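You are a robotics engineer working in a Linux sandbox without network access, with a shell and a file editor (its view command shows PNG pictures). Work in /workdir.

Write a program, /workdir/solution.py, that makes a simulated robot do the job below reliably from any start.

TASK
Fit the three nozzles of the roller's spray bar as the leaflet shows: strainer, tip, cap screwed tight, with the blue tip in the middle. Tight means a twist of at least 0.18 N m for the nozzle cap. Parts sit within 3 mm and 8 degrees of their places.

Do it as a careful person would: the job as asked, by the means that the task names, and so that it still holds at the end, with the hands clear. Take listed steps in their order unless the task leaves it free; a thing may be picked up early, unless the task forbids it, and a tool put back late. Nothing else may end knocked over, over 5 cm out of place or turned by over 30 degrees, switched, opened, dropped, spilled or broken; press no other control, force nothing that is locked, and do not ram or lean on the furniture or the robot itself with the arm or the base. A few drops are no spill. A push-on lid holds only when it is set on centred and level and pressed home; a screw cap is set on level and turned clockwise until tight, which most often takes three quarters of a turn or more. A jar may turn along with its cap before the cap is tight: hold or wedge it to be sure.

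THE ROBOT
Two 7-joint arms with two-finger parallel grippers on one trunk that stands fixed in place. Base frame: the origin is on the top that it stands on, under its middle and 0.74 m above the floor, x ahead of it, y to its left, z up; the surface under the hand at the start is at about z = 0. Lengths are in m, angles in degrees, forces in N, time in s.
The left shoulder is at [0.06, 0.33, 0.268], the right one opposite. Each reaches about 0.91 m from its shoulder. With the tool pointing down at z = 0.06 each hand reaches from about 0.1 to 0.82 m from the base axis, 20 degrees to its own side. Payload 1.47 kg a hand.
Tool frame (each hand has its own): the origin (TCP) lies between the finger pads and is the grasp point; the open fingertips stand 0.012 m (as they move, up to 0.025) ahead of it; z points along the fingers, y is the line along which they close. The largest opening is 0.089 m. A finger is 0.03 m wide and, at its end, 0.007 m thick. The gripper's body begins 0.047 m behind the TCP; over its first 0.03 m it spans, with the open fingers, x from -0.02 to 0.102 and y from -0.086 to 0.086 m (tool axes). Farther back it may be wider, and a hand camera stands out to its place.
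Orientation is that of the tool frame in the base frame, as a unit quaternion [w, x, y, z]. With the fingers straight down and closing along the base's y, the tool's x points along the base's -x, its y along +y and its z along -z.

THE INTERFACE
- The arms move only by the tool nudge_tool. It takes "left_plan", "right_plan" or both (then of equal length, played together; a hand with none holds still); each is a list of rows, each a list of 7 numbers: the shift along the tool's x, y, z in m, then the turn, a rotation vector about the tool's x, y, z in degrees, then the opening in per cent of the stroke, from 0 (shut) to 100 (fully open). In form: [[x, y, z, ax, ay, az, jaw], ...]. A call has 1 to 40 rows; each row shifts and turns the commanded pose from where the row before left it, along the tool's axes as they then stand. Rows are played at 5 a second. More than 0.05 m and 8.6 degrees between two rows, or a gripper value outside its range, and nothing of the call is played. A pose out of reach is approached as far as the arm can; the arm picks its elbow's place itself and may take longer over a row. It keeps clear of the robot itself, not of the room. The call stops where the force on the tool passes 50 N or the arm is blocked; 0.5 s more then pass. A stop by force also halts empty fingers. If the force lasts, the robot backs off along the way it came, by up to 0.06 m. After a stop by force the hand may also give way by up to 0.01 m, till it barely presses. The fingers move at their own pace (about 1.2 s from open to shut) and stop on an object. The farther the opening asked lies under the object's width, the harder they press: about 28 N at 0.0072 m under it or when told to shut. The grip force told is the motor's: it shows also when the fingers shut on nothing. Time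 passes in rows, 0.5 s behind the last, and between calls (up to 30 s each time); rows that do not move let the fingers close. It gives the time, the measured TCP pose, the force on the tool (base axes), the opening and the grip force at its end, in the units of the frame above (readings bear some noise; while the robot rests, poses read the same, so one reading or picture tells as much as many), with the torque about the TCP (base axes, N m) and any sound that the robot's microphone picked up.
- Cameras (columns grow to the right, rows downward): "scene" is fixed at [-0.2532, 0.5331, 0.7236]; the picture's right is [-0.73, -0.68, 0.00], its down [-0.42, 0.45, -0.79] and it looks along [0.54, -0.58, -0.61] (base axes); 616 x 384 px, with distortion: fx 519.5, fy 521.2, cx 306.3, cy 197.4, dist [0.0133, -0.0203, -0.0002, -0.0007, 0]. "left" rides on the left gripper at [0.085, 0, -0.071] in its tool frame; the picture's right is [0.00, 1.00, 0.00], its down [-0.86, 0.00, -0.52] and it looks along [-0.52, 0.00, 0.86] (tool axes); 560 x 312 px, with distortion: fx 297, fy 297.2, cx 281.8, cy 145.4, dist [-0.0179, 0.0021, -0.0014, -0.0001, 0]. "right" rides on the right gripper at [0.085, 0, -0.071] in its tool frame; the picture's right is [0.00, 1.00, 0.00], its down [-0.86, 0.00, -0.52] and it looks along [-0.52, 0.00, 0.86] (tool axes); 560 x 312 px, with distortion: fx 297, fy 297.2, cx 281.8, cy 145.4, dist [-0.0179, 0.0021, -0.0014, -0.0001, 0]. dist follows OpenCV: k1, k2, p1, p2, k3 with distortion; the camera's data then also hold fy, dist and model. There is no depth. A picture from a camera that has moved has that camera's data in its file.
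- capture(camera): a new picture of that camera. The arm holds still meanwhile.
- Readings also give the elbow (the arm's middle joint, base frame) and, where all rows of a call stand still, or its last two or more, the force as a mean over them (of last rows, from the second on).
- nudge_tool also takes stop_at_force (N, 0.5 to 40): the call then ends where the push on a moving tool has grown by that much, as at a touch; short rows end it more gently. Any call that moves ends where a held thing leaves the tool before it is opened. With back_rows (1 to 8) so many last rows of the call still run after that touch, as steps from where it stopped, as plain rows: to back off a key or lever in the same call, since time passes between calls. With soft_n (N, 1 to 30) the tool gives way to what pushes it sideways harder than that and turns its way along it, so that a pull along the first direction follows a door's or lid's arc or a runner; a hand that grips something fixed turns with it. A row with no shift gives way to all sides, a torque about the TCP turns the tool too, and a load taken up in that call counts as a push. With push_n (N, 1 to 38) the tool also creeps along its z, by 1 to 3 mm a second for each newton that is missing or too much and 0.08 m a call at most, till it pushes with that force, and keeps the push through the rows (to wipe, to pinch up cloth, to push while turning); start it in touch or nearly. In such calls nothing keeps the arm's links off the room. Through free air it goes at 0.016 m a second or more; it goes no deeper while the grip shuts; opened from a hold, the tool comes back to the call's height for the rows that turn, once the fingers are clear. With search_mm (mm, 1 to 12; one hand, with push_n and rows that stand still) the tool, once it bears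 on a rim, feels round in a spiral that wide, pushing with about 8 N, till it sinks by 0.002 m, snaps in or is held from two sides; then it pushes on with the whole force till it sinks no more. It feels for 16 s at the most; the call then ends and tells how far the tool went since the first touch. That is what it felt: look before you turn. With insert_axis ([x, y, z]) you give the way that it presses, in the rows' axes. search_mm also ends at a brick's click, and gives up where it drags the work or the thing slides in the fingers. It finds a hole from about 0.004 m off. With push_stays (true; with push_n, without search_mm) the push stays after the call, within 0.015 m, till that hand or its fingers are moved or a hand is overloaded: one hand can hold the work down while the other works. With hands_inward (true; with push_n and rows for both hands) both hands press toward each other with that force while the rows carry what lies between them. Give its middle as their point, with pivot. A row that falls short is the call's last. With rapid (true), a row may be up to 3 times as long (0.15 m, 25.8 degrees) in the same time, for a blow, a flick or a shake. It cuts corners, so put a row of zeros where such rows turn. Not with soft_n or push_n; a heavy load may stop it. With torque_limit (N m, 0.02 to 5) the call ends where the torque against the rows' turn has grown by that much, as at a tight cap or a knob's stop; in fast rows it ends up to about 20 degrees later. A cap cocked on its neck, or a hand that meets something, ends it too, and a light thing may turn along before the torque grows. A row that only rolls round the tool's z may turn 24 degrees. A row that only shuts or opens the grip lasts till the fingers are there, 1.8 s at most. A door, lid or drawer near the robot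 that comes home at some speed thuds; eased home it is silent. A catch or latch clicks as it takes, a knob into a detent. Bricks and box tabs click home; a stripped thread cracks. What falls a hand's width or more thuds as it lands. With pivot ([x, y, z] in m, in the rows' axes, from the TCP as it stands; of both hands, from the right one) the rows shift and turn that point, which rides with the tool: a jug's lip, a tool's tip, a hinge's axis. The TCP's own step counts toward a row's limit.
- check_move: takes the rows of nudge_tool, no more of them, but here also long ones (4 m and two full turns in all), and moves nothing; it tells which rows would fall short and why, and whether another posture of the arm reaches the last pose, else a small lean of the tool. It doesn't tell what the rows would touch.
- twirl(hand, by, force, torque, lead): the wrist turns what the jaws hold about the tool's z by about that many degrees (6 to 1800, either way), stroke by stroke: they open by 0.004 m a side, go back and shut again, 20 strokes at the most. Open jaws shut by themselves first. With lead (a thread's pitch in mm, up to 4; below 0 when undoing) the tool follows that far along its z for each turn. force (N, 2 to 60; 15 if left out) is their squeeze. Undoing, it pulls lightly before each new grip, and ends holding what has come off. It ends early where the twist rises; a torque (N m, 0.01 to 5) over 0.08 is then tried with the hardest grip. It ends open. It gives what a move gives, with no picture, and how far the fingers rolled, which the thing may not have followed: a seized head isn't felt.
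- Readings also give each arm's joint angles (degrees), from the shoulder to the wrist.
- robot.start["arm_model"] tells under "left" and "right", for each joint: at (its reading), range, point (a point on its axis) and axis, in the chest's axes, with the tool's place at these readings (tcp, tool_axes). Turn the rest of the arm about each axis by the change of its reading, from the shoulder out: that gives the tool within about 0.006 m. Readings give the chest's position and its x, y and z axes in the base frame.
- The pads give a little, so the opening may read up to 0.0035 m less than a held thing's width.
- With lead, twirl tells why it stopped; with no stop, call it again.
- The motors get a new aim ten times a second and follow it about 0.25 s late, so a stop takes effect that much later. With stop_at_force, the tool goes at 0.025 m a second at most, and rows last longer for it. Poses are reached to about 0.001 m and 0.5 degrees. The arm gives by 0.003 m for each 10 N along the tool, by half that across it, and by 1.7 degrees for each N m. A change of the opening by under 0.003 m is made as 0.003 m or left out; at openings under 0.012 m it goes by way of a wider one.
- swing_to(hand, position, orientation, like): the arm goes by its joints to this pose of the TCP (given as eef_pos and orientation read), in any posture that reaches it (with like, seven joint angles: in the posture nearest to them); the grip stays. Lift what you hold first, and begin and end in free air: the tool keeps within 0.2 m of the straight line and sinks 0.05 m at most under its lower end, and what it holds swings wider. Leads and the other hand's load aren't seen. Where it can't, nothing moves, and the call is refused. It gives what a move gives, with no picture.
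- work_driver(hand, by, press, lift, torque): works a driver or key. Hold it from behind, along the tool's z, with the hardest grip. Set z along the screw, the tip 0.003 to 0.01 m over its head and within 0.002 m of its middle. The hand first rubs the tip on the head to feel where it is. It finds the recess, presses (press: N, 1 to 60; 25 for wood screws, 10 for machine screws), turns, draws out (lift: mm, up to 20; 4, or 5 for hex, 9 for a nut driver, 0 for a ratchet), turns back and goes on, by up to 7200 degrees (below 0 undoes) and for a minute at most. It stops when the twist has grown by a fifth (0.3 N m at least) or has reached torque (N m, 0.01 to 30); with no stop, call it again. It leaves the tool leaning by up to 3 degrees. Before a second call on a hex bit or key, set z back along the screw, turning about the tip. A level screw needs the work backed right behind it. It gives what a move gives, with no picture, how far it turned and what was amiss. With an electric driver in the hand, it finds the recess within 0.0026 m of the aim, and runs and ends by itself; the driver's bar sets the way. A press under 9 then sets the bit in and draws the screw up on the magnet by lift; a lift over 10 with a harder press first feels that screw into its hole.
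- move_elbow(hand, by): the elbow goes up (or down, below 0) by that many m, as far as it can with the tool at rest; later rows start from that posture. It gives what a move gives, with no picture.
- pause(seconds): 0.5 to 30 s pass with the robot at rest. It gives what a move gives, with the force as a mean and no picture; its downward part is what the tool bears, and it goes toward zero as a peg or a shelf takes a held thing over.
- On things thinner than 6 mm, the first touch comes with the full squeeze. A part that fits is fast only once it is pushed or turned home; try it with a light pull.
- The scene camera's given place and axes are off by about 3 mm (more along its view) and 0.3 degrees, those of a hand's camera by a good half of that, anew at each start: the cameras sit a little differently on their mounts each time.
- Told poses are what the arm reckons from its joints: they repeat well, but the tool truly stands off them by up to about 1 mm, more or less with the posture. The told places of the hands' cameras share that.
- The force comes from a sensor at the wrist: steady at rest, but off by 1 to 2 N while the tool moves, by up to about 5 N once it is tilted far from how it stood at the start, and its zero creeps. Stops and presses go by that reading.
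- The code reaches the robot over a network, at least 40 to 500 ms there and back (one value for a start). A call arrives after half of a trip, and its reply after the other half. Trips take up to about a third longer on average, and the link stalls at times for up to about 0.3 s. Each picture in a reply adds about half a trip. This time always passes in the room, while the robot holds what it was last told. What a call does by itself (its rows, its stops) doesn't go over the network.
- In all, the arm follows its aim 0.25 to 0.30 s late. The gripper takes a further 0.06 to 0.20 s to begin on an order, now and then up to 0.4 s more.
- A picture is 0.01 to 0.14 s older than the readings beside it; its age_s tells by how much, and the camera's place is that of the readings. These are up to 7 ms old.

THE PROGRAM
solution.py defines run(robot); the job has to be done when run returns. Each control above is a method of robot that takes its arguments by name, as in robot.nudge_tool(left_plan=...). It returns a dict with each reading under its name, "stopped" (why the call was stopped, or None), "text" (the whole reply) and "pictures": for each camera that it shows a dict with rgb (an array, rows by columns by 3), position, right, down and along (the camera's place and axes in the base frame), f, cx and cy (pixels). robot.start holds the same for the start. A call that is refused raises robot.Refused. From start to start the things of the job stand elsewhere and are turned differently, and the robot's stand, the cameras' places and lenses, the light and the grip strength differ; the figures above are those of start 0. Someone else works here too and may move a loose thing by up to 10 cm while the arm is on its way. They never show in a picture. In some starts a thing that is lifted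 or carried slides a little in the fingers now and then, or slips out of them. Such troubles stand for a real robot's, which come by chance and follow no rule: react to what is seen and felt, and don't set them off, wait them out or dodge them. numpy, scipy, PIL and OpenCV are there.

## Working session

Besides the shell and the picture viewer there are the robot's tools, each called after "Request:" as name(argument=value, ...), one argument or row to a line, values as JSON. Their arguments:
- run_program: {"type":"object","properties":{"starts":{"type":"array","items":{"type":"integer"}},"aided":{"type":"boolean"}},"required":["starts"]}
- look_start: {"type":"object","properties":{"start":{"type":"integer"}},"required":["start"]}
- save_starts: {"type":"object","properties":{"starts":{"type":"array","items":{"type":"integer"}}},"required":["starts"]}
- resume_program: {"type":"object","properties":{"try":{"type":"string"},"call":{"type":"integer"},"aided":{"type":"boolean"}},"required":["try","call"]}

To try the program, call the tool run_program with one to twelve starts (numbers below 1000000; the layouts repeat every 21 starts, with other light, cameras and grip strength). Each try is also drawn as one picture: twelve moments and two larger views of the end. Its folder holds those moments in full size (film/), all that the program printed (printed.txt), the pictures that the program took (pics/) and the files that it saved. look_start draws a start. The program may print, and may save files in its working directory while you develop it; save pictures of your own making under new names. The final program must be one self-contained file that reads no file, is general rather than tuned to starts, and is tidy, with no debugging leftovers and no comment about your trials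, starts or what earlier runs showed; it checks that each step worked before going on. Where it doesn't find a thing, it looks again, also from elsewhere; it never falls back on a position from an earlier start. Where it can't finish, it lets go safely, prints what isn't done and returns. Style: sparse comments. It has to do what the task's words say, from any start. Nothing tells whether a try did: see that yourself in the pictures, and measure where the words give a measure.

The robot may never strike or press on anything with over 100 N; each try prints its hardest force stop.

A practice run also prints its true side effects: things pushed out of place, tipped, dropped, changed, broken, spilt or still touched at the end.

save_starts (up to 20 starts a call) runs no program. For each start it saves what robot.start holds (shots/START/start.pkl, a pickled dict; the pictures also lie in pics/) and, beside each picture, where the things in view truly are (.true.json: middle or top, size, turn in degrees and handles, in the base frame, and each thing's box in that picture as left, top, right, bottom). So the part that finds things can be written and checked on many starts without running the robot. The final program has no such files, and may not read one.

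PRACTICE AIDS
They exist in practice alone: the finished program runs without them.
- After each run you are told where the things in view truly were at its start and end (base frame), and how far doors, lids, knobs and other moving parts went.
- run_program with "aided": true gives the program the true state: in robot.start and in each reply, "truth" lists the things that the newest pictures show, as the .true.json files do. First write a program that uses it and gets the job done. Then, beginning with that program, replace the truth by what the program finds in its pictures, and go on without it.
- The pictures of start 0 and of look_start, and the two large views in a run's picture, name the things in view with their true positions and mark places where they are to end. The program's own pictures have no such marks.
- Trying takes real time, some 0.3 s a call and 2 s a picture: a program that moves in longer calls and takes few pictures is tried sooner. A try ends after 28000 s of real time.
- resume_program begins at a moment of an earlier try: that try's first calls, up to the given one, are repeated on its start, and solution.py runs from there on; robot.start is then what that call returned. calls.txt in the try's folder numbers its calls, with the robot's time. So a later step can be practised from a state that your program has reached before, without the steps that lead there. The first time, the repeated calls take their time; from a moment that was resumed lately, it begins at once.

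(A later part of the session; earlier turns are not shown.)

```bash
cd /workdir; cat src/d_kinematics.py src/e_arm.py
```

```text
# ---------------------------------------------------------------- the robot's body

# Balls that cover the right arm while it stands straight up: link, place from its foot, radius.
BALLS = np.array([
    (0, 0, 0, 0.025, 0.06), (0, 0, 0, 0.075, 0.055), (0, 0, 0, 0.125, 0.055),
    (1, 0, 0, 0.175, 0.055), (1, 0, -0.012, 0.225, 0.056), (1, 0, -0.015, 0.268, 0.056),
    (2, 0, 0.03, 0.268, 0.052), (2, 0, 0.075, 0.268, 0.055), (2, 0, 0.08, 0.32, 0.048), (2, 0, 0.07, 0.372, 0.055),
    (2, 0, 0.01, 0.378, 0.052), (3, 0, 0, 0.435, 0.05), (3, 0.005, 0.008, 0.49, 0.052), (3, 0.045, 0.015, 0.555, 0.054),
    (4, 0.0525, -0.06, 0.561, 0.054), (4, 0.02, -0.072, 0.615, 0.05), (4, -0.02, -0.06, 0.665, 0.054),
    (4, -0.025, 0, 0.67, 0.05), (5, -0.025, 0, 0.73, 0.048), (5, -0.025, -0.005, 0.785, 0.048),
    (5, -0.025, -0.045, 0.835, 0.048), (5, -0.025, -0.06, 0.9035, 0.046),
    (6, -0.025, 0.005, 0.9035, 0.048), (6, -0.063, 0, 0.905, 0.047), (6, -0.101, 0, 0.885, 0.044),
    (6, -0.101, 0, 0.93, 0.044), (7, -0.101, 0, 0.98, 0.05)])
LINKS = BALLS[:, 0].astype(int)
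HAND_BALLS = np.array([(0, 0, -0.11, 0.07), (0, -0.04, -0.03, 0.06), (0, 0.04, -0.03, 0.06), (0.08, 0, -0.085, 0.04)])
POST = [box((0, 0), (0, 0), (0, 0.09), 0.05), box((-0.10, 0.072), (-0.028, 0.028), (0.07, 0.118)),
        box((0, 0), (0, 0), (0, 0.85), 0.024).moved(shift(-0.01, 0, 0.1) @ spin("y", -14.5)),
        box((-0.24, -0.03), (-0.09, 0.09), (0.72, 1.05))]
STROKE = 0.089
ASIDE = np.array([(turn, -12, 0, 35, 0, 45, 0) for turn in (-90, -115, -70, -140)], float)
LENS = pose((0.085, 0, -0.071), spin("y", -31.2)[:3, :3])


def reach(opening):
    """How far the fingertips stand ahead of the TCP."""
    return np.sqrt(0.055 ** 2 - (opening / 2 - 0.009) ** 2) - 0.0295


def fingers(opening):
    tip, inner = reach(opening), opening / 2
    blocks = []
    for side in (-1, 1):
        for width, thick, z in ((0.0155, 0.007, (tip - 0.012, tip)), (0.0155, 0.014, (tip - 0.075, tip - 0.009))):
            blocks.append(box(around(0, width), sorted((side * inner, side * (inner + thick))), z))
    return blocks


@lru_cache(maxsize=None)
def hand_points(opening):
    blocks = [box((-0.024, 0.029), around(0, 0.053), (-0.09, -0.045)),
              box(around(0, 0.037), around(0, 0.051), (-0.155, -0.09)),
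              box((-0.058, -0.037), around(0, 0.018), (-0.12, -0.08)),
              box(around(0, 0.013), around(0, 0.014), (-0.026, 0)).moved(LENS),
              box((-0.07, -0.01), around(0, 0.005), (-0.022, -0.012)).moved(LENS)]
    knuckles = [(x, side * (opening / 2 + 0.014 + 0.037 * k), reach(opening) - 0.042 - 0.026 * k - dz)
                for x in (-0.008, 0.008) for side in (-1, 1) for k in (0.25, 0.5, 0.75, 1) for dz in (0, 0.015)]
    return np.vstack([b.skin(0.009) for b in fingers(opening)] + [b.skin(0.016) for b in blocks] + [knuckles])


class Chain:
    """The kinematics of one arm."""

    def __init__(self, model, chest):
        self.at, self.limits = np.array(model["at"]), np.array(model["range"])
        self.points = apply(chest, model["point"])
        self.axes = np.array(model["axis"]) @ chest[:3, :3].T
        self.axes /= norm(self.axes, axis=1, keepdims=True)
        self.tcp = chest @ pose(model["tcp"], Rotation.from_matrix(np.array(model["tool_axes"]).T).as_matrix())
        self.foot = self.points[0] * (1, 1, 0)
        self.sense = np.sign(self.axes[0, 2])
        back = inv(self.links(np.zeros((1, 7)))[0])[LINKS]
        self.ball_places = apply(back, (BALLS[:, 1:4] * (1, self.sense, 1) + self.foot)[:, None])

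    def links(self, postures):
        angles = np.radians(postures - self.at)
        steps = np.tile(np.eye(4), (len(angles), 7, 1, 1))
        turns = Rotation.from_rotvec((angles[..., None] * self.axes).reshape(-1, 3)).as_matrix()
        steps[..., :3, :3] = turns.reshape(-1, 7, 3, 3)
        steps[..., :3, 3] = self.points - np.einsum("njab,jb->nja", steps[..., :3, :3], self.points)
        frames = [np.tile(np.eye(4), (len(angles), 1, 1))]
        for joint in range(7):
            frames.append(frames[-1] @ steps[:, joint])
        return np.stack(frames, 1)

    def tools(self, postures):
        return self.links(np.atleast_2d(postures))[:, 7] @ self.tcp

    def balls(self, postures):
        return apply(self.links(np.atleast_2d(postures))[:, LINKS], self.ball_places)[:, :, 0]

    def seeds(self, goals, swivel=0.0):
        wrists = apply(goals, [(0, 0, -0.25)])[:, 0] - self.foot
        postures = np.tile([0, 0, swivel, 120, 0, 60, 0.0], (len(goals), 1))
        postures[:, 0] = self.sense * heading(wrists.T) - 0.5 * swivel
        rest = inv(self.tools(postures)) @ goals
        postures[:, 6] = self.sense * heading((rest[:, 0, 0] + rest[:, 1, 1], rest[:, 1, 0] - rest[:, 0, 1]))
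        return postures

    def solve(self, goals, postures, rounds=25):
        """Postures for the goals, the third joint kept, and which of them are within reach."""
        postures = np.array(np.broadcast_to(postures, (len(goals), 7)), float)
        free = [0, 1, 3, 4, 5, 6]
        for _ in range(rounds):
            links = self.links(postures)
            tools = links[:, 7] @ self.tcp
            turn = Rotation.from_matrix(goals[:, :3, :3] @ tools[:, :3, :3].swapaxes(1, 2)).as_rotvec()
            miss = np.hstack([goals[:, :3, 3] - tools[:, :3, 3], 0.25 * turn])
            if abs(miss).max() < 1e-4:
                break
            points = apply(links[:, :7], self.points[:, None])[:, :, 0]
            axes = np.einsum("njab,jb->nja", links[:, :7, :3, :3], self.axes)
            slopes = np.concatenate([np.cross(axes, tools[:, None, :3, 3] - points), 0.25 * axes], 2)[:, free]
            step = np.linalg.solve(slopes @ slopes.swapaxes(1, 2) + 1e-4 * np.eye(6), slopes @ miss[..., None])[..., 0]
            postures[:, free] += np.degrees(step) / np.maximum(1, abs(step).max(1, keepdims=True) / 0.4)
        within = ((postures > self.limits[:, 0] + 6) & (postures < self.limits[:, 1] - 6)).all(1)
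        return postures, within & (norm(miss, axis=1) < 1e-3)


# ---------------------------------------------------------------- moving

def twin(part, parts, within=0.03):
    """The nearest of the parts that may be the same one, or None."""
    near = [other for other in parts if other.kind is part.kind and norm(other.middle - part.middle) < within]
    return min(near, key=lambda other: norm(other.middle - part.middle), default=None)


@dataclass
class Room:
    """What is known to stand on the bench."""
    bar: np.ndarray = None
    leaflet: np.ndarray = None
    loose: list = field(default_factory=list)
    fitted: list = field(default_factory=lambda: [[], [], []])

    def furniture(self, but=()):
        """The bar with what is fitted to it, but for the nozzles named, and the leaflet."""
        blocks = [block.moved(self.bar) for block in BAR] + [LEAFLET.moved(self.leaflet)]
        for index, (neck, parts) in enumerate(zip(NECKS, self.fitted)):
            if index not in but:
                blocks += [neck.moved(self.bar)] + [block for part in parts for block in part.blocks()]
        return blocks

    def blocks(self, but=()):
        if self.bar is None:
            return POST
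        blocks = POST + self.furniture(but) + [block.moved(self.bar) for block in RACKS + RACK_FEET + KEEP_OUT]
        return blocks + [block for part in self.loose if part not in but for block in part.blocks()]

    def wanted(self):
        return [step[index] for index, parts in enumerate(self.fitted) for step in STEPS[len(parts):]]

    def note(self, view):
        """Bring the loose parts up to date with a picture."""
        coloured = [block.moved(self.bar) for block in COLOURED] + [LEAFLET.moved(self.leaflet)]
        plain = view.cover(coloured + [block for part in sum(self.fitted, []) for block in part.blocks()], 0.003)
        clear = plain * view.past_fingers() * view.cover(self.furniture(), 0.001)
        found = find_loose(view, clear, plain, self.bar, dict.fromkeys(self.wanted()))
        kept = []
        for part in self.loose:
            points, again = part.points(), twin(part, found)
            enough = min(0.7 * part.detail, 700)
            gone = (view.detail(part.middle) > enough and view.sample(clear, points).mean() > 0.7
                    and view.sample(view.maps[part.kind.colour], (points + part.middle) / 2).mean() < 0.1)
            if not (gone or again and again.detail > enough):
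                kept.append(part)
        self.loose = kept + [part for part in found if not twin(part, kept)]

    def follow(self, part, view, within):
        """A part as a new picture shows it, or None; a cap seen edge-on keeps the top that it had."""
        self.note(view)
        seen = twin(part, self.loose, within)
        if seen and seen.kind is CAP and seen.frame[:, 2] @ part.frame[:, 2] < -0.5:
            ray = seen.middle - view.camera[:3, 3]
            if abs(ray @ seen.frame[:3, 2]) < 0.35 * norm(ray):
                seen.frame = seen.frame @ shift(z=CAP.height) @ spin("x", 180)
        return seen

    def way_out(self, part):
        """The step away from the bar after which a part can be lifted past it."""
        away = self.bar[:3, 0] * np.sign(apply(inv(self.bar), [part.middle])[0, 0])
        trail = np.vstack([part.points() + (0, 0, z) for z in np.arange(0.005, 0.09, 0.005)])
        for step in np.arange(0, 0.04, 0.003):
            if min(block.distance(trail + step * away).min() for block in self.furniture()) > 0.004:
                break
        return pose(step * away)

    def distance(self, points, but=(), care=0.05):
        """For clouds of points, how far each point is from the nearest thing, up to a limit."""
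        least = np.minimum(points[..., 2] + 0.002, care)
        middles = points.mean(1)
        spreads = norm(points - middles[:, None], axis=2).max(1)
        for block in self.blocks(but):
            near = block.distance(middles) < spreads + care
            if near.any():
                least[near] = np.minimum(least[near], block.distance(points[near]))
        return least


def between(points, balls, radii):
    squares = (points ** 2).sum(-1)[..., None] + (balls ** 2).sum(-1)[..., None, :]
    return np.sqrt((squares - 2 * points @ balls.swapaxes(-1, -2)).clip(0)) - radii


class Arm:
    """One arm: its readings, its camera and its moves."""

    def __init__(self, robot, name, readings, room):
        self.robot, self.name, self.readings, self.room = robot, name, readings, room
        chest = pose(readings["chest position"], np.array(readings["chest axes"]).T)
        self.chain = Chain(robot.start["arm_model"][name], chest)
        self.mount = (inv(self.tool) @ View(robot.start["pictures"][name]).camera)[:3, 3]
        self.jaws = STROKE
        self.load = None
        self.other = None
        self.rest = self.joints

    def reading(self, key):
        return np.array(self.readings[f"{self.name}_{key}"])

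    @property
    def tool(self):
        return pose(self.reading("eef_pos"), Rotation.from_quat(np.roll(self.reading("orientation"), -1)).as_matrix())

    @property
    def joints(self):
        return self.reading("joint angles")

    @property
    def opening(self):
        return round(float(self.reading("gripper_width").clip(0, STROKE)), 3)

    @property
    def clock(self):
        return self.readings["clock"]

    def call(self, control, **arguments):
        try:
            reply = getattr(self.robot, control)(**arguments)
        except self.robot.Refused as refusal:
            raise Refusal(f"{control} was refused: {refusal}") from None
        self.readings.update(reply)
        return reply["stopped"]

    def look(self):
        self.call("pause", seconds=0.5)
        view = View(self.robot.capture(camera=self.name)["pictures"][self.name])
        view.tool, view.opening = self.tool, self.opening
        view.camera[:3, 3] = apply(self.tool, [self.mount])[0]
        return view

    def rows(self, goal, pace=0.03, turn=8.0):
        step = inv(self.tool) @ goal
        rotation = Rotation.from_matrix(step[:3, :3]).as_rotvec(degrees=True)
        count = int(np.clip(np.ceil(max(norm(step[:3, 3]) / pace, norm(rotation) / turn)), 1, 38))
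        shifts = Rotation.from_rotvec(-np.arange(count)[:, None] * rotation / count, degrees=True).apply(step[:3, 3])
        return [[*(part / count), *(rotation / count), 100 * self.jaws / STROKE] for part in shifts]

    def roll(self, degrees):
        return [[0, 0, 0, 0, 0, degrees, 100 * self.jaws / STROKE]]

    def still(self):
        return self.roll(0)

    def play(self, rows, **options):
        return self.call("nudge_tool", **{f"{self.name}_plan": np.array(rows, float).tolist()}, **options)

    def set_jaws(self, opening):
        self.jaws = float(np.clip(opening, 0, STROKE))
        self.play(self.still())

    def expect(self, goal, stopped=None):
        distance, angle = gap(self.tool, goal)
        if stopped or distance > 0.005 or angle > 2:
            raise Trouble(f"the {self.name} hand did not get to its place: {stopped or 'it fell short'}")

    def glide(self, goal, pace=0.03, turn=8.0):
        """Go straight to a pose through free air."""
        self.expect(goal, self.play(self.rows(goal, pace, turn)))

    def feel(self, goal, force, pace):
        """Go toward a pose; whether the tool met something on the way."""
        return bool(self.play(self.rows(goal, pace), stop_at_force=force))

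    def retreat(self, goal):
        if self.play(self.rows(goal, 0.015)):
            self.glide(goal, 0.015)

    def holds(self):
        return self.opening > self.jaws + 0.003

    def clearance(self, postures, opening, load=None, but=()):
        """How near the arm comes to the room, to the other arm at rest and to itself."""
        points = hand_points(opening) if load is None else np.vstack([hand_points(opening), load.points()])
        hand = apply(self.chain.tools(postures), points)
        balls, radii = self.chain.balls(postures), BALLS[:, 4]
        outer, trunk, wrist = LINKS >= 3, LINKS <= 2, LINKS >= 5
        other = self.other.chain
        others = np.vstack([other.balls(self.other.rest)[0], apply(other.tools(self.other.rest)[0], HAND_BALLS[:, :3])])
        other_radii = np.concatenate([radii, HAND_BALLS[:, 3]])
        gaps = [self.room.distance(hand, but),
                self.room.distance(balls[:, outer], but, 0.12) - radii[outer],
                between(hand[:, ::3], others, other_radii).min(2) - 0.005,
                between(balls, others, other_radii).min(2) - radii - 0.005,
                between(hand[:, ::3], balls[:, trunk], radii[trunk]).min(2) - 0.005,
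                between(balls[:, wrist], balls[:, trunk], radii[trunk]).min(2) - radii[wrist] + 0.005]
        return np.hstack(gaps).min(1)

    def rate(self, paths, opening, but, swivel):
        """For paths of poses, the first of them in free air: the posture to begin in, and a cost."""
        paths = np.asarray(paths)
        costs = np.zeros(len(paths))
        first = postures = self.chain.seeds(paths[:, 0], swivel)
        for index in range(paths.shape[1]):
            live = np.flatnonzero(np.isfinite(costs))
            if not len(live):
                break
            before, postures = postures, postures.copy()
            postures[live], reached = self.chain.solve(paths[live, index], before[live])
            costs[live[~reached]] = np.inf
            live = live[reached]
            if index == 0:
                first = postures
            if len(live):
                load, margin = (None, 0.003) if index else (self.load, 0.012)
                spare = self.clearance(postures[live], opening, load, but) - margin
                strain = ramp(abs(postures[live, 6]), 110, 170) + ramp(abs(postures[live, 4]), 80, 150)
                strain += ramp(postures[live, 3], 168, 176) + ramp(postures[live, 3], 45, 15)
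                costs[live] += np.where(spare < 0, np.inf, ramp(spare, 0.015, 0) ** 2 + 0.5 * strain)
        effort = abs(first - self.joints).max(1) / 400
        return first, costs + effort + abs(swivel) / 40

    def detours(self, ends):
        """Postures to pass through: raised ones first, then ever freer ones."""
        for rise, out in ((0.06, 0), (0.14, 0), (0.08, 0.07), (0.14, -0.08)):
            tools = self.chain.tools(ends)
            outward = (tools[:, :3, 3] - self.chain.foot) * (1, 1, 0)
            tools[:, :3, 3] += out * outward / norm(outward, axis=1, keepdims=True) + (0, 0, rise)
            postures, reached = self.chain.solve(tools, ends)
            yield from postures[reached]
        chance = np.random.default_rng(0)
        for spread in np.linspace(0, 1.5, 120):
            posture = ends[0] + chance.uniform(-0.1, 1.1) * (ends[1] - ends[0])
            posture[1:6] += chance.uniform(0.2, 1) * (np.array([-20, 0, 90, 0, 100]) - posture[1:6])
            posture += spread * chance.normal(0, (40, 20, 10, 25, 10, 20, 40))
            yield posture.clip(*(self.chain.limits + (12, -12)).T)

    def route(self, end):
        """Postures that lead round everything to a posture, or None."""
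        ends = np.array([self.chain.solve(self.tool[None], self.joints)[0][0], end])
        places = self.chain.tools(ends)[:, :3, 3]
        spare = self.clearance(ends, self.opening, self.load) - 0.004

        def clear(postures):
            away = norm(self.chain.tools(postures)[:, None, :3, 3] - places, axis=2)
            need = (spare + 0.15 * (away - 0.02).clip(0)).min(1).clip(None, 0.025)
            return (self.clearance(postures, self.opening, self.load) >= need).all()

        def free(a, b):
            return clear(np.linspace(a, b, 7)) and clear(np.linspace(a, b, int(abs(b - a).max() / 2) + 4))

        def attach(ways, posture):
            for way in sorted(ways, key=lambda way: norm(way[-1] - posture) + 20 * len(way))[:3]:
                if free(way[-1], posture):
                    ways.append(way + [posture])
                    return ways[-1]
            return None

        if free(*ends):
            return list(ends)
        outward, backward = [[ends[0]]], [[ends[1]]]
        for posture in self.detours(ends):
            there, back = attach(outward, posture), attach(backward, posture)
            if there and back:
                return there + back[-2::-1]
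        return None

    def swing(self, start, end, goal):
        """Follow a line of postures, in pieces straight enough for the robot to keep to it."""
        tcp = self.chain.tools(np.linspace(start, end, 15))[:, :3, 3]
        bulge = norm(tcp - np.linspace(tcp[0], tcp[-1], 15), axis=1).max()
        if bulge < 0.14 and tcp[:, 2].min() > tcp[[0, -1], 2].min() - 0.03:
            turn = np.roll(Rotation.from_matrix(goal[:3, :3]).as_quat(), 1)
            try:
                return self.expect(goal, self.call("swing_to", hand=self.name, position=goal[:3, 3].tolist(),
                                                   orientation=turn.tolist(), like=end.tolist()))
            except Refusal:
                if abs(end - start).max() < 15:
                    return self.glide(goal)
        half = (start + end) / 2
        self.swing(start, half, self.chain.tools(half)[0])
        self.swing(half, end, goal)

    def travel(self, posture, goal=None):
        """Go to a posture; whether there was a free way."""
        way = self.route(posture)
        if way is None:
            return False
        goals = self.chain.tools(np.array(way[1:]))
        if goal is not None:
            goals[-1] = goal
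        for leg in zip(way, way[1:], goals):
            self.swing(*leg)
        return True

    def park(self):
        for posture in ASIDE[self.clearance(ASIDE, STROKE) > 0.04]:
            if abs(self.joints - posture).max() < 8 or self.travel(posture):
                self.rest = posture
                return
        raise Trouble(f"the {self.name} arm has no free way back")


class Arms:
    """Both arms, of which one works while the other stands aside."""

    def __init__(self, robot, room):
        readings = dict(robot.start)
        left, right = self.both = [Arm(robot, name, readings, room) for name in ("left", "right")]
        left.other, right.other = right, left
        self.active = left

    def options(self, paths, costs, openings, but, arms):
        order = np.argsort(costs)
        for swivels, batch in product(((0,), (-35, 35), (-70, 70)), np.array_split(order, len(order) // 200 + 1)):
            options = []
            for arm, swivel, opening in product(arms, swivels, np.unique(openings[batch])):
                some = batch[openings[batch] == opening]
                postures, extra = arm.rate(paths[some], opening, but, swivel)
                totals = costs[some] + extra + 0.4 * (arm is not self.active)
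                options += [(total, arm, *option) for total, *option in zip(totals, some, postures) if total < np.inf]
            yield from sorted(options, key=lambda option: option[0])[:5]

    def approach(self, paths, costs, openings, but=(), arms=None):
        """Bring a hand to the beginning of the best path; the index of that path, or None."""
        if not len(paths):
            return None
        paths, (costs, openings, _) = np.array(paths), np.broadcast_arrays(costs, openings, np.zeros(len(paths)))
        for _, arm, index, posture in self.options(paths, costs, openings, but, arms or self.both):
            if arm is not self.active:
                self.active.park()
                self.active = arm
            opening = arm.jaws if arm.load else openings[index]
            if opening < arm.jaws - 0.001:
                arm.set_jaws(opening)
            if arm.travel(posture, paths[index, 0]):
                if opening > arm.jaws + 0.001:
                    arm.set_jaws(opening)
                return index
        return None

    def look_from(self, tools, costs, arms=None):
        found = self.approach(np.array(tools)[:, None], costs, STROKE, arms=arms) is not None
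        return self.active.look() if found else None
```

```bash
cd /workdir; cat src/f_grasps.py src/g_job.py
```

```text
# ---------------------------------------------------------------- grasps

SQUEEZE, STEEPEST = 0.008, 62


@dataclass
class Grasp:
    tool: np.ndarray
    width: float
    cost: float
    narrowest: float  # the least width that the part may offer as it settles between the pads


def above(tool, distance=0.07):
    """A pose drawn back from another, between upward and the way the fingers came."""
    back = (0, 0, 1) - tool[:3, 2]
    return pose(distance * back / norm(back)) @ tool


def grasp_pose(frame, hold, yaw, lean=0, across=0.0, depth=0.005):
    """Where the tool stands to close across a frame's axis, the fingertips a depth past the hold."""
    height, width = hold
    return frame @ shift(z=height) @ spin("z", yaw) @ DOWN @ spin("y", lean) @ shift(across, 0, depth - reach(width))


def width_between_pads(part, tool, width):
    x, y, z = apply(inv(tool), part.points()).T
    return 2 * abs(y[(abs(x) < 0.017) & (z < reach(width) + 0.0012)]).max(initial=0)


def lowest_fingertip(tool, width):
    return apply(tool, list(product((-0.0155, 0.0155), (0,), (reach(width),))))[:, 2].min()


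def resting_pitches(load):
    """The pitches of the tool at which a held part stands as it would at rest."""
    x, _, z = load.frame[:3, 2]
    for tilt, sign in product(load.kind.rests, (-1, 1)):
        cosine = np.cos(np.radians(tilt)) / max(np.hypot(x, z), 1e-6)
        pitch = wrap(sign * np.degrees(np.arccos(np.clip(cosine, -1, 1))) - heading((-z, -x)))
        if abs(cosine) < 1.005 and abs(pitch) <= STEEPEST and (sign > 0 or tilt % 180):
            yield pitch


def setting(load, width, pitch):
    """A cost that favours an upright part, and the tool's pose to set a held part down over the origin."""
    tool = DOWN @ spin("y", pitch)
    part = load.moved(tool)
    tool = shift(*-part.middle[:2], -part.points()[:, 2].min()) @ tool
    room = lowest_fingertip(tool, width)
    rest = min(part.kind.rests, key=lambda rest: abs(rest - part.tilt))
    cost = rest / 10 + abs(rest - part.tilt) / 5 + abs(pitch) / 60 - 300 * min(room, 0.004) + 6 * (room < 0.001)
    return cost, shift(z=max(0.001 - room, 0)) @ tool


def fitting_grasps(part):
    """Grasps along the axis of a part that points upward."""
    ways = product(enumerate(part.kind.holds), range(0, 360, 15), (0, -0.004, 0.004, -0.008, 0.008), (0.005, 0.003))
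    for (rank, hold), yaw, across, depth in ways:
        tool = grasp_pose(part.frame, hold, yaw, 0, across, depth)
        if part.tilt < 50 and abs(width_between_pads(part, tool, hold[1]) - hold[1]) < 0.001:
            skew = part.kind.winged * abs(wrap(yaw, 90))
            yield Grasp(tool, hold[1], 0.4 * rank + 100 * abs(across) - 150 * depth + skew / 60, hold[1])


def shifting_grasps(part):
    """Grasps with which a part can be set down elsewhere, and more upright if it is not."""
    holds = part.kind.holds + part.kind.spares
    offsets = list(product((0, -0.011, -0.006, 0.006, 0.011), (0.005, 0.003)))
    level = abs(part.frame[2, 2]) > 0.999
    slimmest = min(part.kind.height, *(width for _, width in holds))
    yaws = range(0, 360, 15) if level else heading(part.frame[2]) + np.array([0, 180])
    for yaw, lean in product(yaws, range(-180, 180, 10 if level else 2)):
        pitch = Part(part.kind, part.frame @ spin("z", yaw) @ spin("y", lean)).tilt
        for (rank, hold), (across, depth) in product(enumerate(holds), offsets if pitch <= STEEPEST else ()):
            tool = grasp_pose(part.frame, hold, yaw, lean, across, depth)
            room, width = lowest_fingertip(tool, hold[1]), width_between_pads(part, tool, hold[1])
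            if room > 0.0012 and (abs(width - hold[1]) < 0.001 or part.kind.winged and not level and width < hold[1]):
                load = part.moved(inv(tool))
                cost = min((setting(load, hold[1], rest)[0] for rest in resting_pitches(load)), default=np.inf)
                if cost < max(part.tilt / 10 - 1.5, 1.5):
                    cost += pitch / 60 + 0.3 * rank + 50 * abs(across) - 150 * depth - 300 * min(room, 0.004)
                    yield Grasp(tool, hold[1], cost, hold[1] if part.tilt < 50 else min(hold[1], slimmest))
    for yaw, lean, (across, depth) in product(range(0, 360, 15), range(-60, 61, 15), () if level else offsets):
        width = round(2 * abs((part.points() - part.middle) @ spin("z", yaw)[:3, 1]).max(), 3)
        tool = grasp_pose(pose(part.middle), (0, width), yaw, lean, across, depth)
        cost = part.tilt / 10 + abs(lean) / 60 + 20 * width + 50 * abs(across) - 150 * depth
        yield Grasp(tool, width, cost, min(width, slimmest))


# ---------------------------------------------------------------- the job

# Places in the bar frame to look down on, the likeliest first.
LOOKOUTS = [(-0.04, -0.17), (-0.26, -0.17), (-0.26, 0.17), (-0.04, 0.17), (-0.15, 0.45), (-0.15, -0.45), (-0.12, 0.0),
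            (0.06, -0.35), (0.06, 0.0), (0.06, 0.35), (-0.34, 0.42), (-0.34, 0.0), (-0.34, -0.42)]
TIGHT = 0.3  # N m
LEAD = 17  # seconds to get ahead of a part that creeps


class Job:
    def __init__(self, robot):
        self.robot, self.room = robot, Room()
        self.arms = Arms(robot, self.room)
        self.nozzles = {}
        self.tight, self.unsure = set(), set()
        self.wound = [0] * len(NOZZLES)
        self.failed = []
        self.chance = np.random.default_rng(0)
        self.setbacks = self.passed = 0

    # -- finding things

    def place_furniture(self, views):
        bar, score = locate(views, BAR_MARKS, np.eye(4), (0.1, 0.75), (-0.55, 0.55), (-90, 90))
        if score > 2:
            self.room.bar = bar
            self.room.leaflet, _ = locate(views, LEAFLET_MARKS, bar, (0.0, 0.26), (-0.25, 0.25), (-35, 35))
        return score > 2

    def whim(self, count):
        """Chance costs that grow with the setbacks, so that a new attempt goes another way."""
        return 0.5 * self.setbacks * self.chance.random(count)

    def look_down(self, place, height):
        """A picture from above a place, if need be a slanting one."""
        ways = list(product(range(0, 360, 45), (8, 30)))
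        cameras = [place @ spin("z", yaw) @ spin("y", slant) @ shift(z=height) @ DOWN for yaw, slant in ways]
        costs = [abs(np.sin(np.radians(yaw))) + slant / 15 for yaw, slant in ways] + self.whim(len(ways))
        return self.arms.look_from(cameras @ inv(LENS), costs)

    def look_out(self, x, y):
        return self.look_down(self.room.bar @ shift(x, y), 0.42)

    def survey(self):
        views = [View(picture) for picture in self.robot.start["pictures"].values()]
        found = self.place_furniture(views)
        for arm in self.arms.both:
            if not found:
                arm.glide(shift(z=0.15) @ arm.tool)
            arm.park()
        for y in (0.0, -0.25, 0.25):
            if not found:
                views += filter(None, [self.look_down(shift(0.3, y), 0.6)])
                found = self.place_furniture(views)
        if not found:
            raise Trouble("the spray bar was not found")
        near = list(filter(None, (self.look_out(x, y) for x, y in LOOKOUTS[:4])))
        self.place_furniture(views + near)
        for arm in (self.arms.active, self.arms.active.other):
            self.calibrate(arm)
        self.align_bar()
        for view in near:
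            self.room.note(view)
        for x, y in LOOKOUTS[4:]:
            if len(self.room.loose) < len(self.room.wanted()) and (view := self.look_out(x, y)):
                self.room.note(view)
        return True

    def calibrate(self, arm):
        """Look at each bare nozzle from two sides, for its place and for the true place of the camera."""
        sightings = []
        for index, y in enumerate(NOZZLES):
            nozzle = self.room.bar @ shift(0, y, RIM)
            for side in (90, -90)[::(-1) ** index]:
                yaws = np.arange(-60, 61, 20)
                tools = [nozzle @ spin("z", side + yaw) @ shift(0.05 * (index == 1), 0, 0.06) @ DOWN for yaw in yaws]
                view = self.arms.look_from(tools, abs(yaws) / 20, [arm])
                bore = None if view is None else find_bore(view, nozzle[:3, 3])
                if bore is not None:
                    sightings.append((index, view, bore))
        if len(sightings) < 2:
            return

        def misses(values):
            result = [0.15 * values[:3]]
            for index, view, bore in sightings:
                ray, offset = bore - view.camera[:3, 3], view.tool[:3, :3] @ values[:3]
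                result.append((bore + offset - ray * offset[2] / ray[2])[:2] - values[3 + 2 * index:5 + 2 * index])
            return np.concatenate(result) * 1000

        start = apply(self.room.bar, [(0, y, 0) for y in NOZZLES])[:, :2].ravel()
        solution = least_squares(misses, np.concatenate([np.zeros(3), start]), x_scale=0.001, loss="soft_l1")
        arm.mount = arm.mount + solution.x[:3]
        for (index, _, _), miss in zip(sightings, solution.fun[3:].reshape(-1, 2)):
            if norm(miss) < 1.2:
                self.nozzles[arm, index] = solution.x[3 + 2 * index:5 + 2 * index]

    def align_bar(self):
        if not all(self.serving(index) for index in range(len(NOZZLES))):
            raise Trouble("the three bare nozzles were not all found")
        along, middle = np.polyfit([NOZZLES[index] for _, index in self.nozzles], list(self.nozzles.values()), 1)
        self.room.bar = flat(*middle, heading(along) - 90)

    def serving(self, index):
        return [arm for arm in self.arms.both if (arm, index) in self.nozzles]

    def find(self, kind):
        """A loose part of a kind, just seen from near."""
        lookouts = list(LOOKOUTS)
        while True:
            hand = self.arms.active.tool[:3, 3]
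            parts = [part for part in self.room.loose if part.kind is kind]
            parts.sort(key=lambda part: norm(part.middle - hand) + ramp(part.score, 0.75, 0.55))
            if parts:
                part = parts[self.passed % len(parts)]
                self.room.loose.remove(part)
                view = self.look_down(flat(*part.middle[:2], heading(self.room.bar[:, 0])), 0.26)
                if view and (seen := self.room.follow(part, view, 0.02)):
                    return seen
            elif lookouts:
                if view := self.look_out(*lookouts.pop(0)):
                    self.room.note(view)
            else:
                self.setbacks += 5
                raise Trouble(f"no {kind.name} was found")

    def sight(self, arm, part):
        seen = self.room.follow(part, arm.look(), 0.12)
        if seen is None:
            raise Trouble(f"the {part.kind.name} is not where it was")
        return seen

    def watch(self, arm, part):
        """Where to meet a part: one that has fallen over may creep along."""
        first = self.sight(arm, part)
        if first.tilt < 5:
            return first
        begin = arm.clock
        arm.call("pause", seconds=2)
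        second = self.sight(arm, first)
        speed = (second.middle - first.middle) * (1, 1, 0) / (arm.clock - begin)
        if not 0.0004 < norm(speed) < 0.004:
            return second
        ahead = second.moved(pose(speed * LEAD))
        ahead.due = arm.clock + LEAD
        self.room.loose[self.room.loose.index(second)] = ahead
        return ahead

    # -- handling

    def failures_like(self, grasp):
        gaps = (gap(tool, grasp.tool) for tool in self.failed)
        return sum(distance < 0.02 and angle < 25 for distance, angle in gaps)

    def pick(self, part, grasps, arms=None):
        """Take a part with the best grasp that is free; whether there was one."""
        seen_from = None
        for _ in range(5):
            options = list(grasps(part))
            costs = np.array([option.cost + 2 * self.failures_like(option) for option in options])
            if seen_from is None:
                costs += self.whim(len(costs))
            else:
                costs += [gap(seen_from, option.tool)[1] / 30 for option in options]
            paths = [[above(option.tool, distance) for distance in (0.07, 0.03, 0)] for option in options]
            openings = [part.kind.gape(option.width) for option in options]
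            choice = self.arms.approach(paths, costs, openings, [part], arms)
            if choice is None:
                return False
            arm = self.arms.active
            if seen_from is not None:
                distance, angle = gap(seen_from, arm.tool)
                if angle < 25 and (arm.clock < part.due - 5 if part.due else distance < 0.015):
                    self.take(arm, part, options[choice])
                    return True
            seen_from, part = arm.tool, self.watch(arm, part)
        raise Trouble(f"the {part.kind.name} does not keep its place")

    def take(self, arm, part, grasp):
        name, opening, aside = part.kind.name, arm.jaws, np.eye(4)
        self.failed.append(grasp.tool)
        try:
            if arm.feel(grasp.tool, 5, 0.003):
                raise Trouble(f"the fingers met something beside the {name}")
            arm.expect(grasp.tool)
            if part.due > arm.clock + 1.3:
                arm.call("pause", seconds=part.due - arm.clock - 0.8)
            miss = (inv(arm.tool) @ grasp.tool)[:3, 3] * (1, 0, 1)
            arm.set_jaws(grasp.narrowest - SQUEEZE)
            if not arm.holds() or arm.opening > grasp.width + 0.002:
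                arm.set_jaws(opening)
                raise Trouble(f"the {name} was not gripped as meant")
            arm.load = part.moved(pose(miss) @ inv(grasp.tool))
            self.room.loose.remove(part)
            self.failed.clear()
            aside = self.room.way_out(part)
            if aside[:3, 3].any():
                arm.feel(shift(z=0.003) @ aside @ grasp.tool, 4, 0.002)
        finally:
            arm.retreat(aside @ above(grasp.tool))

    def load_has_slid(self, arm):
        """Measure where the part sits in the fingers; whether it has left its place there."""
        view, axes = arm.look(), arm.tool[:3, :3]
        if not arm.holds():
            raise Trouble(f"the {arm.load.kind.name} slipped out of the fingers")
        meant = arm.load.moved(view.tool)
        near = refit(view, meant, (0.003, 0.001, 0, 0, 0, 0), axes)
        leaning = refit(view, near, (0.003, 0.001, 0, 0, 20, 0), axes)
        tilted = leaning.score > near.score + 0.08 and gap(leaning.frame, near.frame)[1] > 7
        slid = tilted or near.score < 0.25 or norm(near.middle - meant.middle) > 0.0025
        seen = leaning if tilted else near if slid else meant.moved(pose((near.middle - meant.middle) / 2))
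        arm.load = seen.moved(inv(view.tool))
        return slid

    def free_spots(self, arm, arms):
        """Spots of the bench that one of these arms can reach, with their costs, the best first."""
        spots = apply(self.room.bar, list(product(np.arange(-0.25, -0.05, 0.02), np.arange(-0.3, 0.31, 0.02), [0.0])))
        room = np.min([block.distance(spots) for block in self.room.blocks()], axis=0)
        stretch = np.min([abs(norm(spots - other.chain.foot, axis=1) - 0.42) for other in arms], axis=0)
        costs = 6 * ramp(room, 0.07, 0.02) + 4 * ramp(stretch, 0.08, 0.25) + norm(spots - arm.tool[:3, 3], axis=1)
        for foot in (np.zeros(3), arm.chain.foot, arm.other.chain.foot):
            costs += 4 * ramp(norm(spots - foot, axis=1), 0.26, 0.14)
        return [(costs[index], spots[index]) for index in np.argsort(costs)[:60:4]]

    def put_down(self, arm, arms):
        """Set the held part on the bench, as upright as may be and with room to take it again."""
        self.load_has_slid(arm)
        kind, places, costs = arm.load.kind, [], []
        spots = [(cost, flat(*spot[:2], yaw)) for cost, spot in self.free_spots(arm, arms) for yaw in range(0, 360, 30)]
        pitches = [*resting_pitches(arm.load), *range(-45, 46, 15)]
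        settings = sorted((setting(arm.load, arm.opening, pitch) for pitch in pitches), key=lambda way: way[0])
        for cost, tool in settings[:3]:
            part = arm.load.moved(tool)
            again = min(shifting_grasps(part) if part.tilt > 50 else (), key=lambda grasp: grasp.cost, default=None)
            extra = np.array([cost for cost, _ in spots])
            if again:
                hands = apply(np.array([spot for _, spot in spots]) @ again.tool, hand_points(kind.gape(again.width)))
                cramped = (self.room.distance(hands) < np.minimum(hands[..., 2], 0.01)).any(1)
                extra += 3 * cramped + self.chance.random(len(spots))
            places += [spot @ tool for _, spot in spots]
            costs += list(cost + extra)
        opening = kind.gape(arm.opening)
        paths = [[shift(z=0.045) @ place, shift(z=0.002) @ place] for place in places]
        choice = self.arms.approach(paths, costs, opening, arms=[arm])
        if choice is None:
            raise Trouble(f"there is no room to set the {kind.name} down")
        try:
            for height, force, pace in ((0.018, 3, 0.003), (-0.008, 2, 0.0008)):
                if arm.feel(shift(z=height) @ places[choice], force, pace):
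                    break
            self.room.loose.append(arm.load.moved(arm.tool))
            arm.load = None
            arm.set_jaws(opening)
        finally:
            arm.retreat(above(places[choice]))

    def recover(self, arms):
        arm = self.arms.active
        if arm.load is not None and not arm.holds():
            self.room.loose.append(resting(arm.load.kind, 0).moved(shift(*arm.tool[:2, 3])))
            arm.load = None
        if arm.load is not None:
            self.put_down(arm, arms)

    # -- fitting

    def set_on(self, arm, index):
        kind = arm.load.kind
        seat = shift(*self.nozzles[arm, index], kind.seat)
        rise = RIM + 0.04 - kind.seat
        opening = kind.gape(arm.opening)
        turns = [seat @ spin("z", yaw) for yaw in range(0, 360, 15)]
        paths = [[shift(z=z) @ turn @ inv(arm.load.frame) for z in (rise, 0)] for turn in turns]
        self.unsure.add(index)
        choice = self.arms.approach(paths, 0, opening, [index], [arm])
        if choice is None:
            raise Trouble(f"the {arm.name} hand cannot reach nozzle {index + 1}")
        if self.load_has_slid(arm):
            raise Trouble(f"the {kind.name} slid in the fingers")
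        goal = turns[choice] @ inv(arm.load.frame)
        self.wound[index] = 0
        try:
            self.feel_in(arm, goal)
            arm.load = None
            arm.set_jaws(opening)
        finally:
            arm.retreat(shift(z=rise if arm.load else 0.045) @ goal)
        part = seen_on(arm.look(), Part(kind, turns[choice]))
        if not sits(part):
            raise Trouble(f"the {kind.name} does not sit on nozzle {index + 1}")
        self.room.fitted[index].append(part)
        self.unsure.remove(index)

    def feel_in(self, arm, goal):
        """Lower the held part onto its nozzle, feeling for the opening."""
        kind = arm.load.kind
        entry = shift(z=kind.entry - kind.seat) @ goal
        for _ in range(3):
            arm.feel(entry, 3, 0.002)
            arm.play(arm.still() * 2, push_n=6, search_mm=3)
            if not arm.holds():
                raise Trouble(f"the {kind.name} slipped out of the fingers")
            if arm.tool[2, 3] - goal[2, 3] < kind.play:
                return
            arm.retreat(shift(z=0.02) @ entry)
            if self.load_has_slid(arm):
                break
        raise Trouble(f"the {kind.name} did not go onto the nozzle")

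    def fit(self, kind, index):
        """Fit a part, or else move it to where it can be taken for that."""
        if self.pick(self.find(kind), fitting_grasps, self.serving(index)):
            self.set_on(self.arms.active, index)
        elif not self.pick(self.find(kind), shifting_grasps):
            self.passed += 1

    def look_at(self, index):
        """A new picture of a nozzle, and the uppermost part that sits on it or None."""
        top = self.room.bar @ shift(0, NOZZLES[index], RIM + 0.06)
        tools = [top @ spin("z", yaw) @ DOWN for yaw in range(0, 360, 30)]
        view = self.arms.look_from(tools, self.chance.random(len(tools)), self.serving(index))
        if view is None:
            raise Trouble(f"nozzle {index + 1} cannot be seen")
        places = [flat(*self.nozzles[self.arms.active, index], yaw) for yaw in (0, 45, 90, 135)]
        for step in STEPS[self.stage(index)::-1]:
            guesses = [Part(step[index], place @ shift(z=step[index].seat)) for place in places]
            part = max((seen_on(view, guess) for guess in guesses), key=lambda part: part.score)
            if sits(part):
                return view, part
        return view, None

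    def take_off(self, kind, index):
        """Pinch off whatever lies askew on a nozzle in the place of a part."""
        arm, hold = self.arms.active, kind.holds[0]
        part = Part(kind, shift(*self.nozzles[arm, index], kind.seat + 0.005))
        grips = [grasp_pose(part.frame, hold, yaw) for yaw in range(0, 360, 30)]
        choice = self.arms.approach([[above(grip), grip] for grip in grips], 0, 0.064, [index], [arm])
        if choice is None:
            return
        if not arm.feel(grips[choice], 5, 0.003):
            arm.set_jaws(hold[1] - SQUEEZE)
        if arm.holds():
            arm.load = part.moved(inv(grips[choice]))
        arm.retreat(above(grips[choice]))
        self.recover(self.serving(index))

    def inspect(self, index):
        """Find out what a nozzle holds after a setback."""
        fitted, kinds = self.room.fitted[index], [step[index] for step in STEPS]
        view, part = self.look_at(index)
        if len(fitted) < len(kinds) and not (part and part.kind is kinds[len(fitted)]):
            self.take_off(kinds[len(fitted)], index)
            view, part = self.look_at(index)
        if part:
            fitted[kinds.index(part.kind):] = [part]
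        elif find_bore(view, self.nozzles[self.arms.active, index]) is not None:
            fitted.clear()
        else:
            raise Trouble(f"it is not clear what nozzle {index + 1} holds")
        self.unsure.remove(index)

    def stroke(self, index):
        """Grip the cap anew and turn it clockwise as far as the hand can."""
        cap, hold = self.room.fitted[index][-1], CAP.holds[0]
        arms = sorted(self.serving(index), key=lambda arm: arm is not self.arms.active)
        yaws = np.array([-25, 0, 25, 155, 180, 205])
        self.unsure.add(index)
        for length, arm in product((180, 120, 60, 30), arms):
            seated = flat(*self.nozzles[arm, index], heading(cap.frame[:, 0])) @ shift(z=CAP.seat)
            grips = [grasp_pose(seated, hold, yaw) for yaw in yaws]
            turns = [spin("z", turn) for turn in range(0, length + 1, 15)]
            paths = [[shift(z=0.045) @ grip, *(grip @ turns)] for grip in grips]
            choice = self.arms.approach(paths, abs(wrap(yaws, 180)) / 100, 0.056, [index], [arm])
            if choice is not None:
                break
        else:
            raise Trouble("no hand can turn the cap")
        try:
            if arm.feel(grips[choice], 5, 0.004):
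                raise Trouble("the fingers met something beside the cap")
            slack = arm.reading("moment")[2]
            arm.set_jaws(hold[1] - SQUEEZE)
            if abs(arm.opening - hold[1]) > 0.004:
                raise Trouble("the cap was not gripped as meant")
            turned, tight = self.turn(arm, length, slack)
            if tight and self.wound[index] + turned < 270:
                arm.play(arm.roll(-6) * int(turned // 6) + arm.still(), push_n=3)
                raise Trouble("the cap bound before it was screwed down")
        finally:
            arm.set_jaws(0.056)
            arm.retreat(shift(z=0.045) @ arm.tool)
        self.wound[index] += turned
        cap = seen_on(arm.look(), Part(CAP, seated @ spin("z", -turned)))
        if not sits(cap):
            raise Trouble(f"the cap does not sit on nozzle {index + 1}")
        self.room.fitted[index][-1] = cap
        self.unsure.remove(index)
        if tight:
            self.tight.add(index)

    def turn(self, arm, length, slack):
        """Roll the hand clockwise, pressing lightly; how far it went, and whether the cap became tight."""
        begin = heading(arm.tool[:, 0])
        stopped = arm.play(arm.roll(6) * (length // 6), push_n=5, torque_limit=0.15)
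        while True:
            turned = (begin - heading(arm.tool[:, 0]) + 30) % 360 - 30
            tight = arm.reading("moment")[2] - slack >= TIGHT
            if tight or not stopped or turned >= length:
                return turned, tight
            arm.play(arm.roll(2.5) + arm.still())

    # -- the whole job

    def stage(self, index):
        """How many parts a nozzle holds, and one more once its cap is tight."""
        return len(self.room.fitted[index]) + (index in self.tight)

    def advance(self, index, goal):
        self.recover(self.serving(index))
        if index in self.unsure:
            self.inspect(index)
        elif self.stage(index) < len(STEPS):
            self.fit(STEPS[self.stage(index)][index], index)
        else:
            self.stroke(index)
        return self.stage(index) >= goal

    def persist(self, patience, step, *arguments):
        """Repeat a step until it reports success or has failed too often."""
        self.setbacks = self.passed = 0
        for _ in range(5 * patience):
            try:
                if step(*arguments):
                    return True
            except Trouble as trouble:
                print(f"Trying again: {trouble}.")
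                self.setbacks += 1
            if self.setbacks + self.passed >= patience:
                break
        return False

    def work(self):
        if self.persist(3, self.survey):
            for goal, index in product((1, 2, 4), range(len(NOZZLES))):
                self.persist(12, self.advance, index, goal)

    def leave(self):
        """Empty the hand and raise it clear, with a last look at the caps."""
        self.recover(self.arms.both)
        view = self.look_out(-0.03, 0) if self.tight else None
        if view is None:
            self.arms.active.park()
        else:
            self.tight = {index for index in self.tight if seen_on(view, self.room.fitted[index][-1]).score > 0.4}
        return True

    def undone(self):
        for index, parts in enumerate(self.room.fitted):
            missing = [step[index].name for step in STEPS[len(parts):]]
            if missing:
                yield f"nozzle {index + 1} lacks its {', '.join(missing)}"
            elif index not in self.tight:
                yield f"the cap of nozzle {index + 1} is not tight"


def run(robot):
    job = Job(robot)
    job.work()
    job.persist(3, job.leave)
    undone = "; ".join(job.undone())
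    print(f"Not done: {undone}." if undone else "All three nozzles are fitted and tight.")
```

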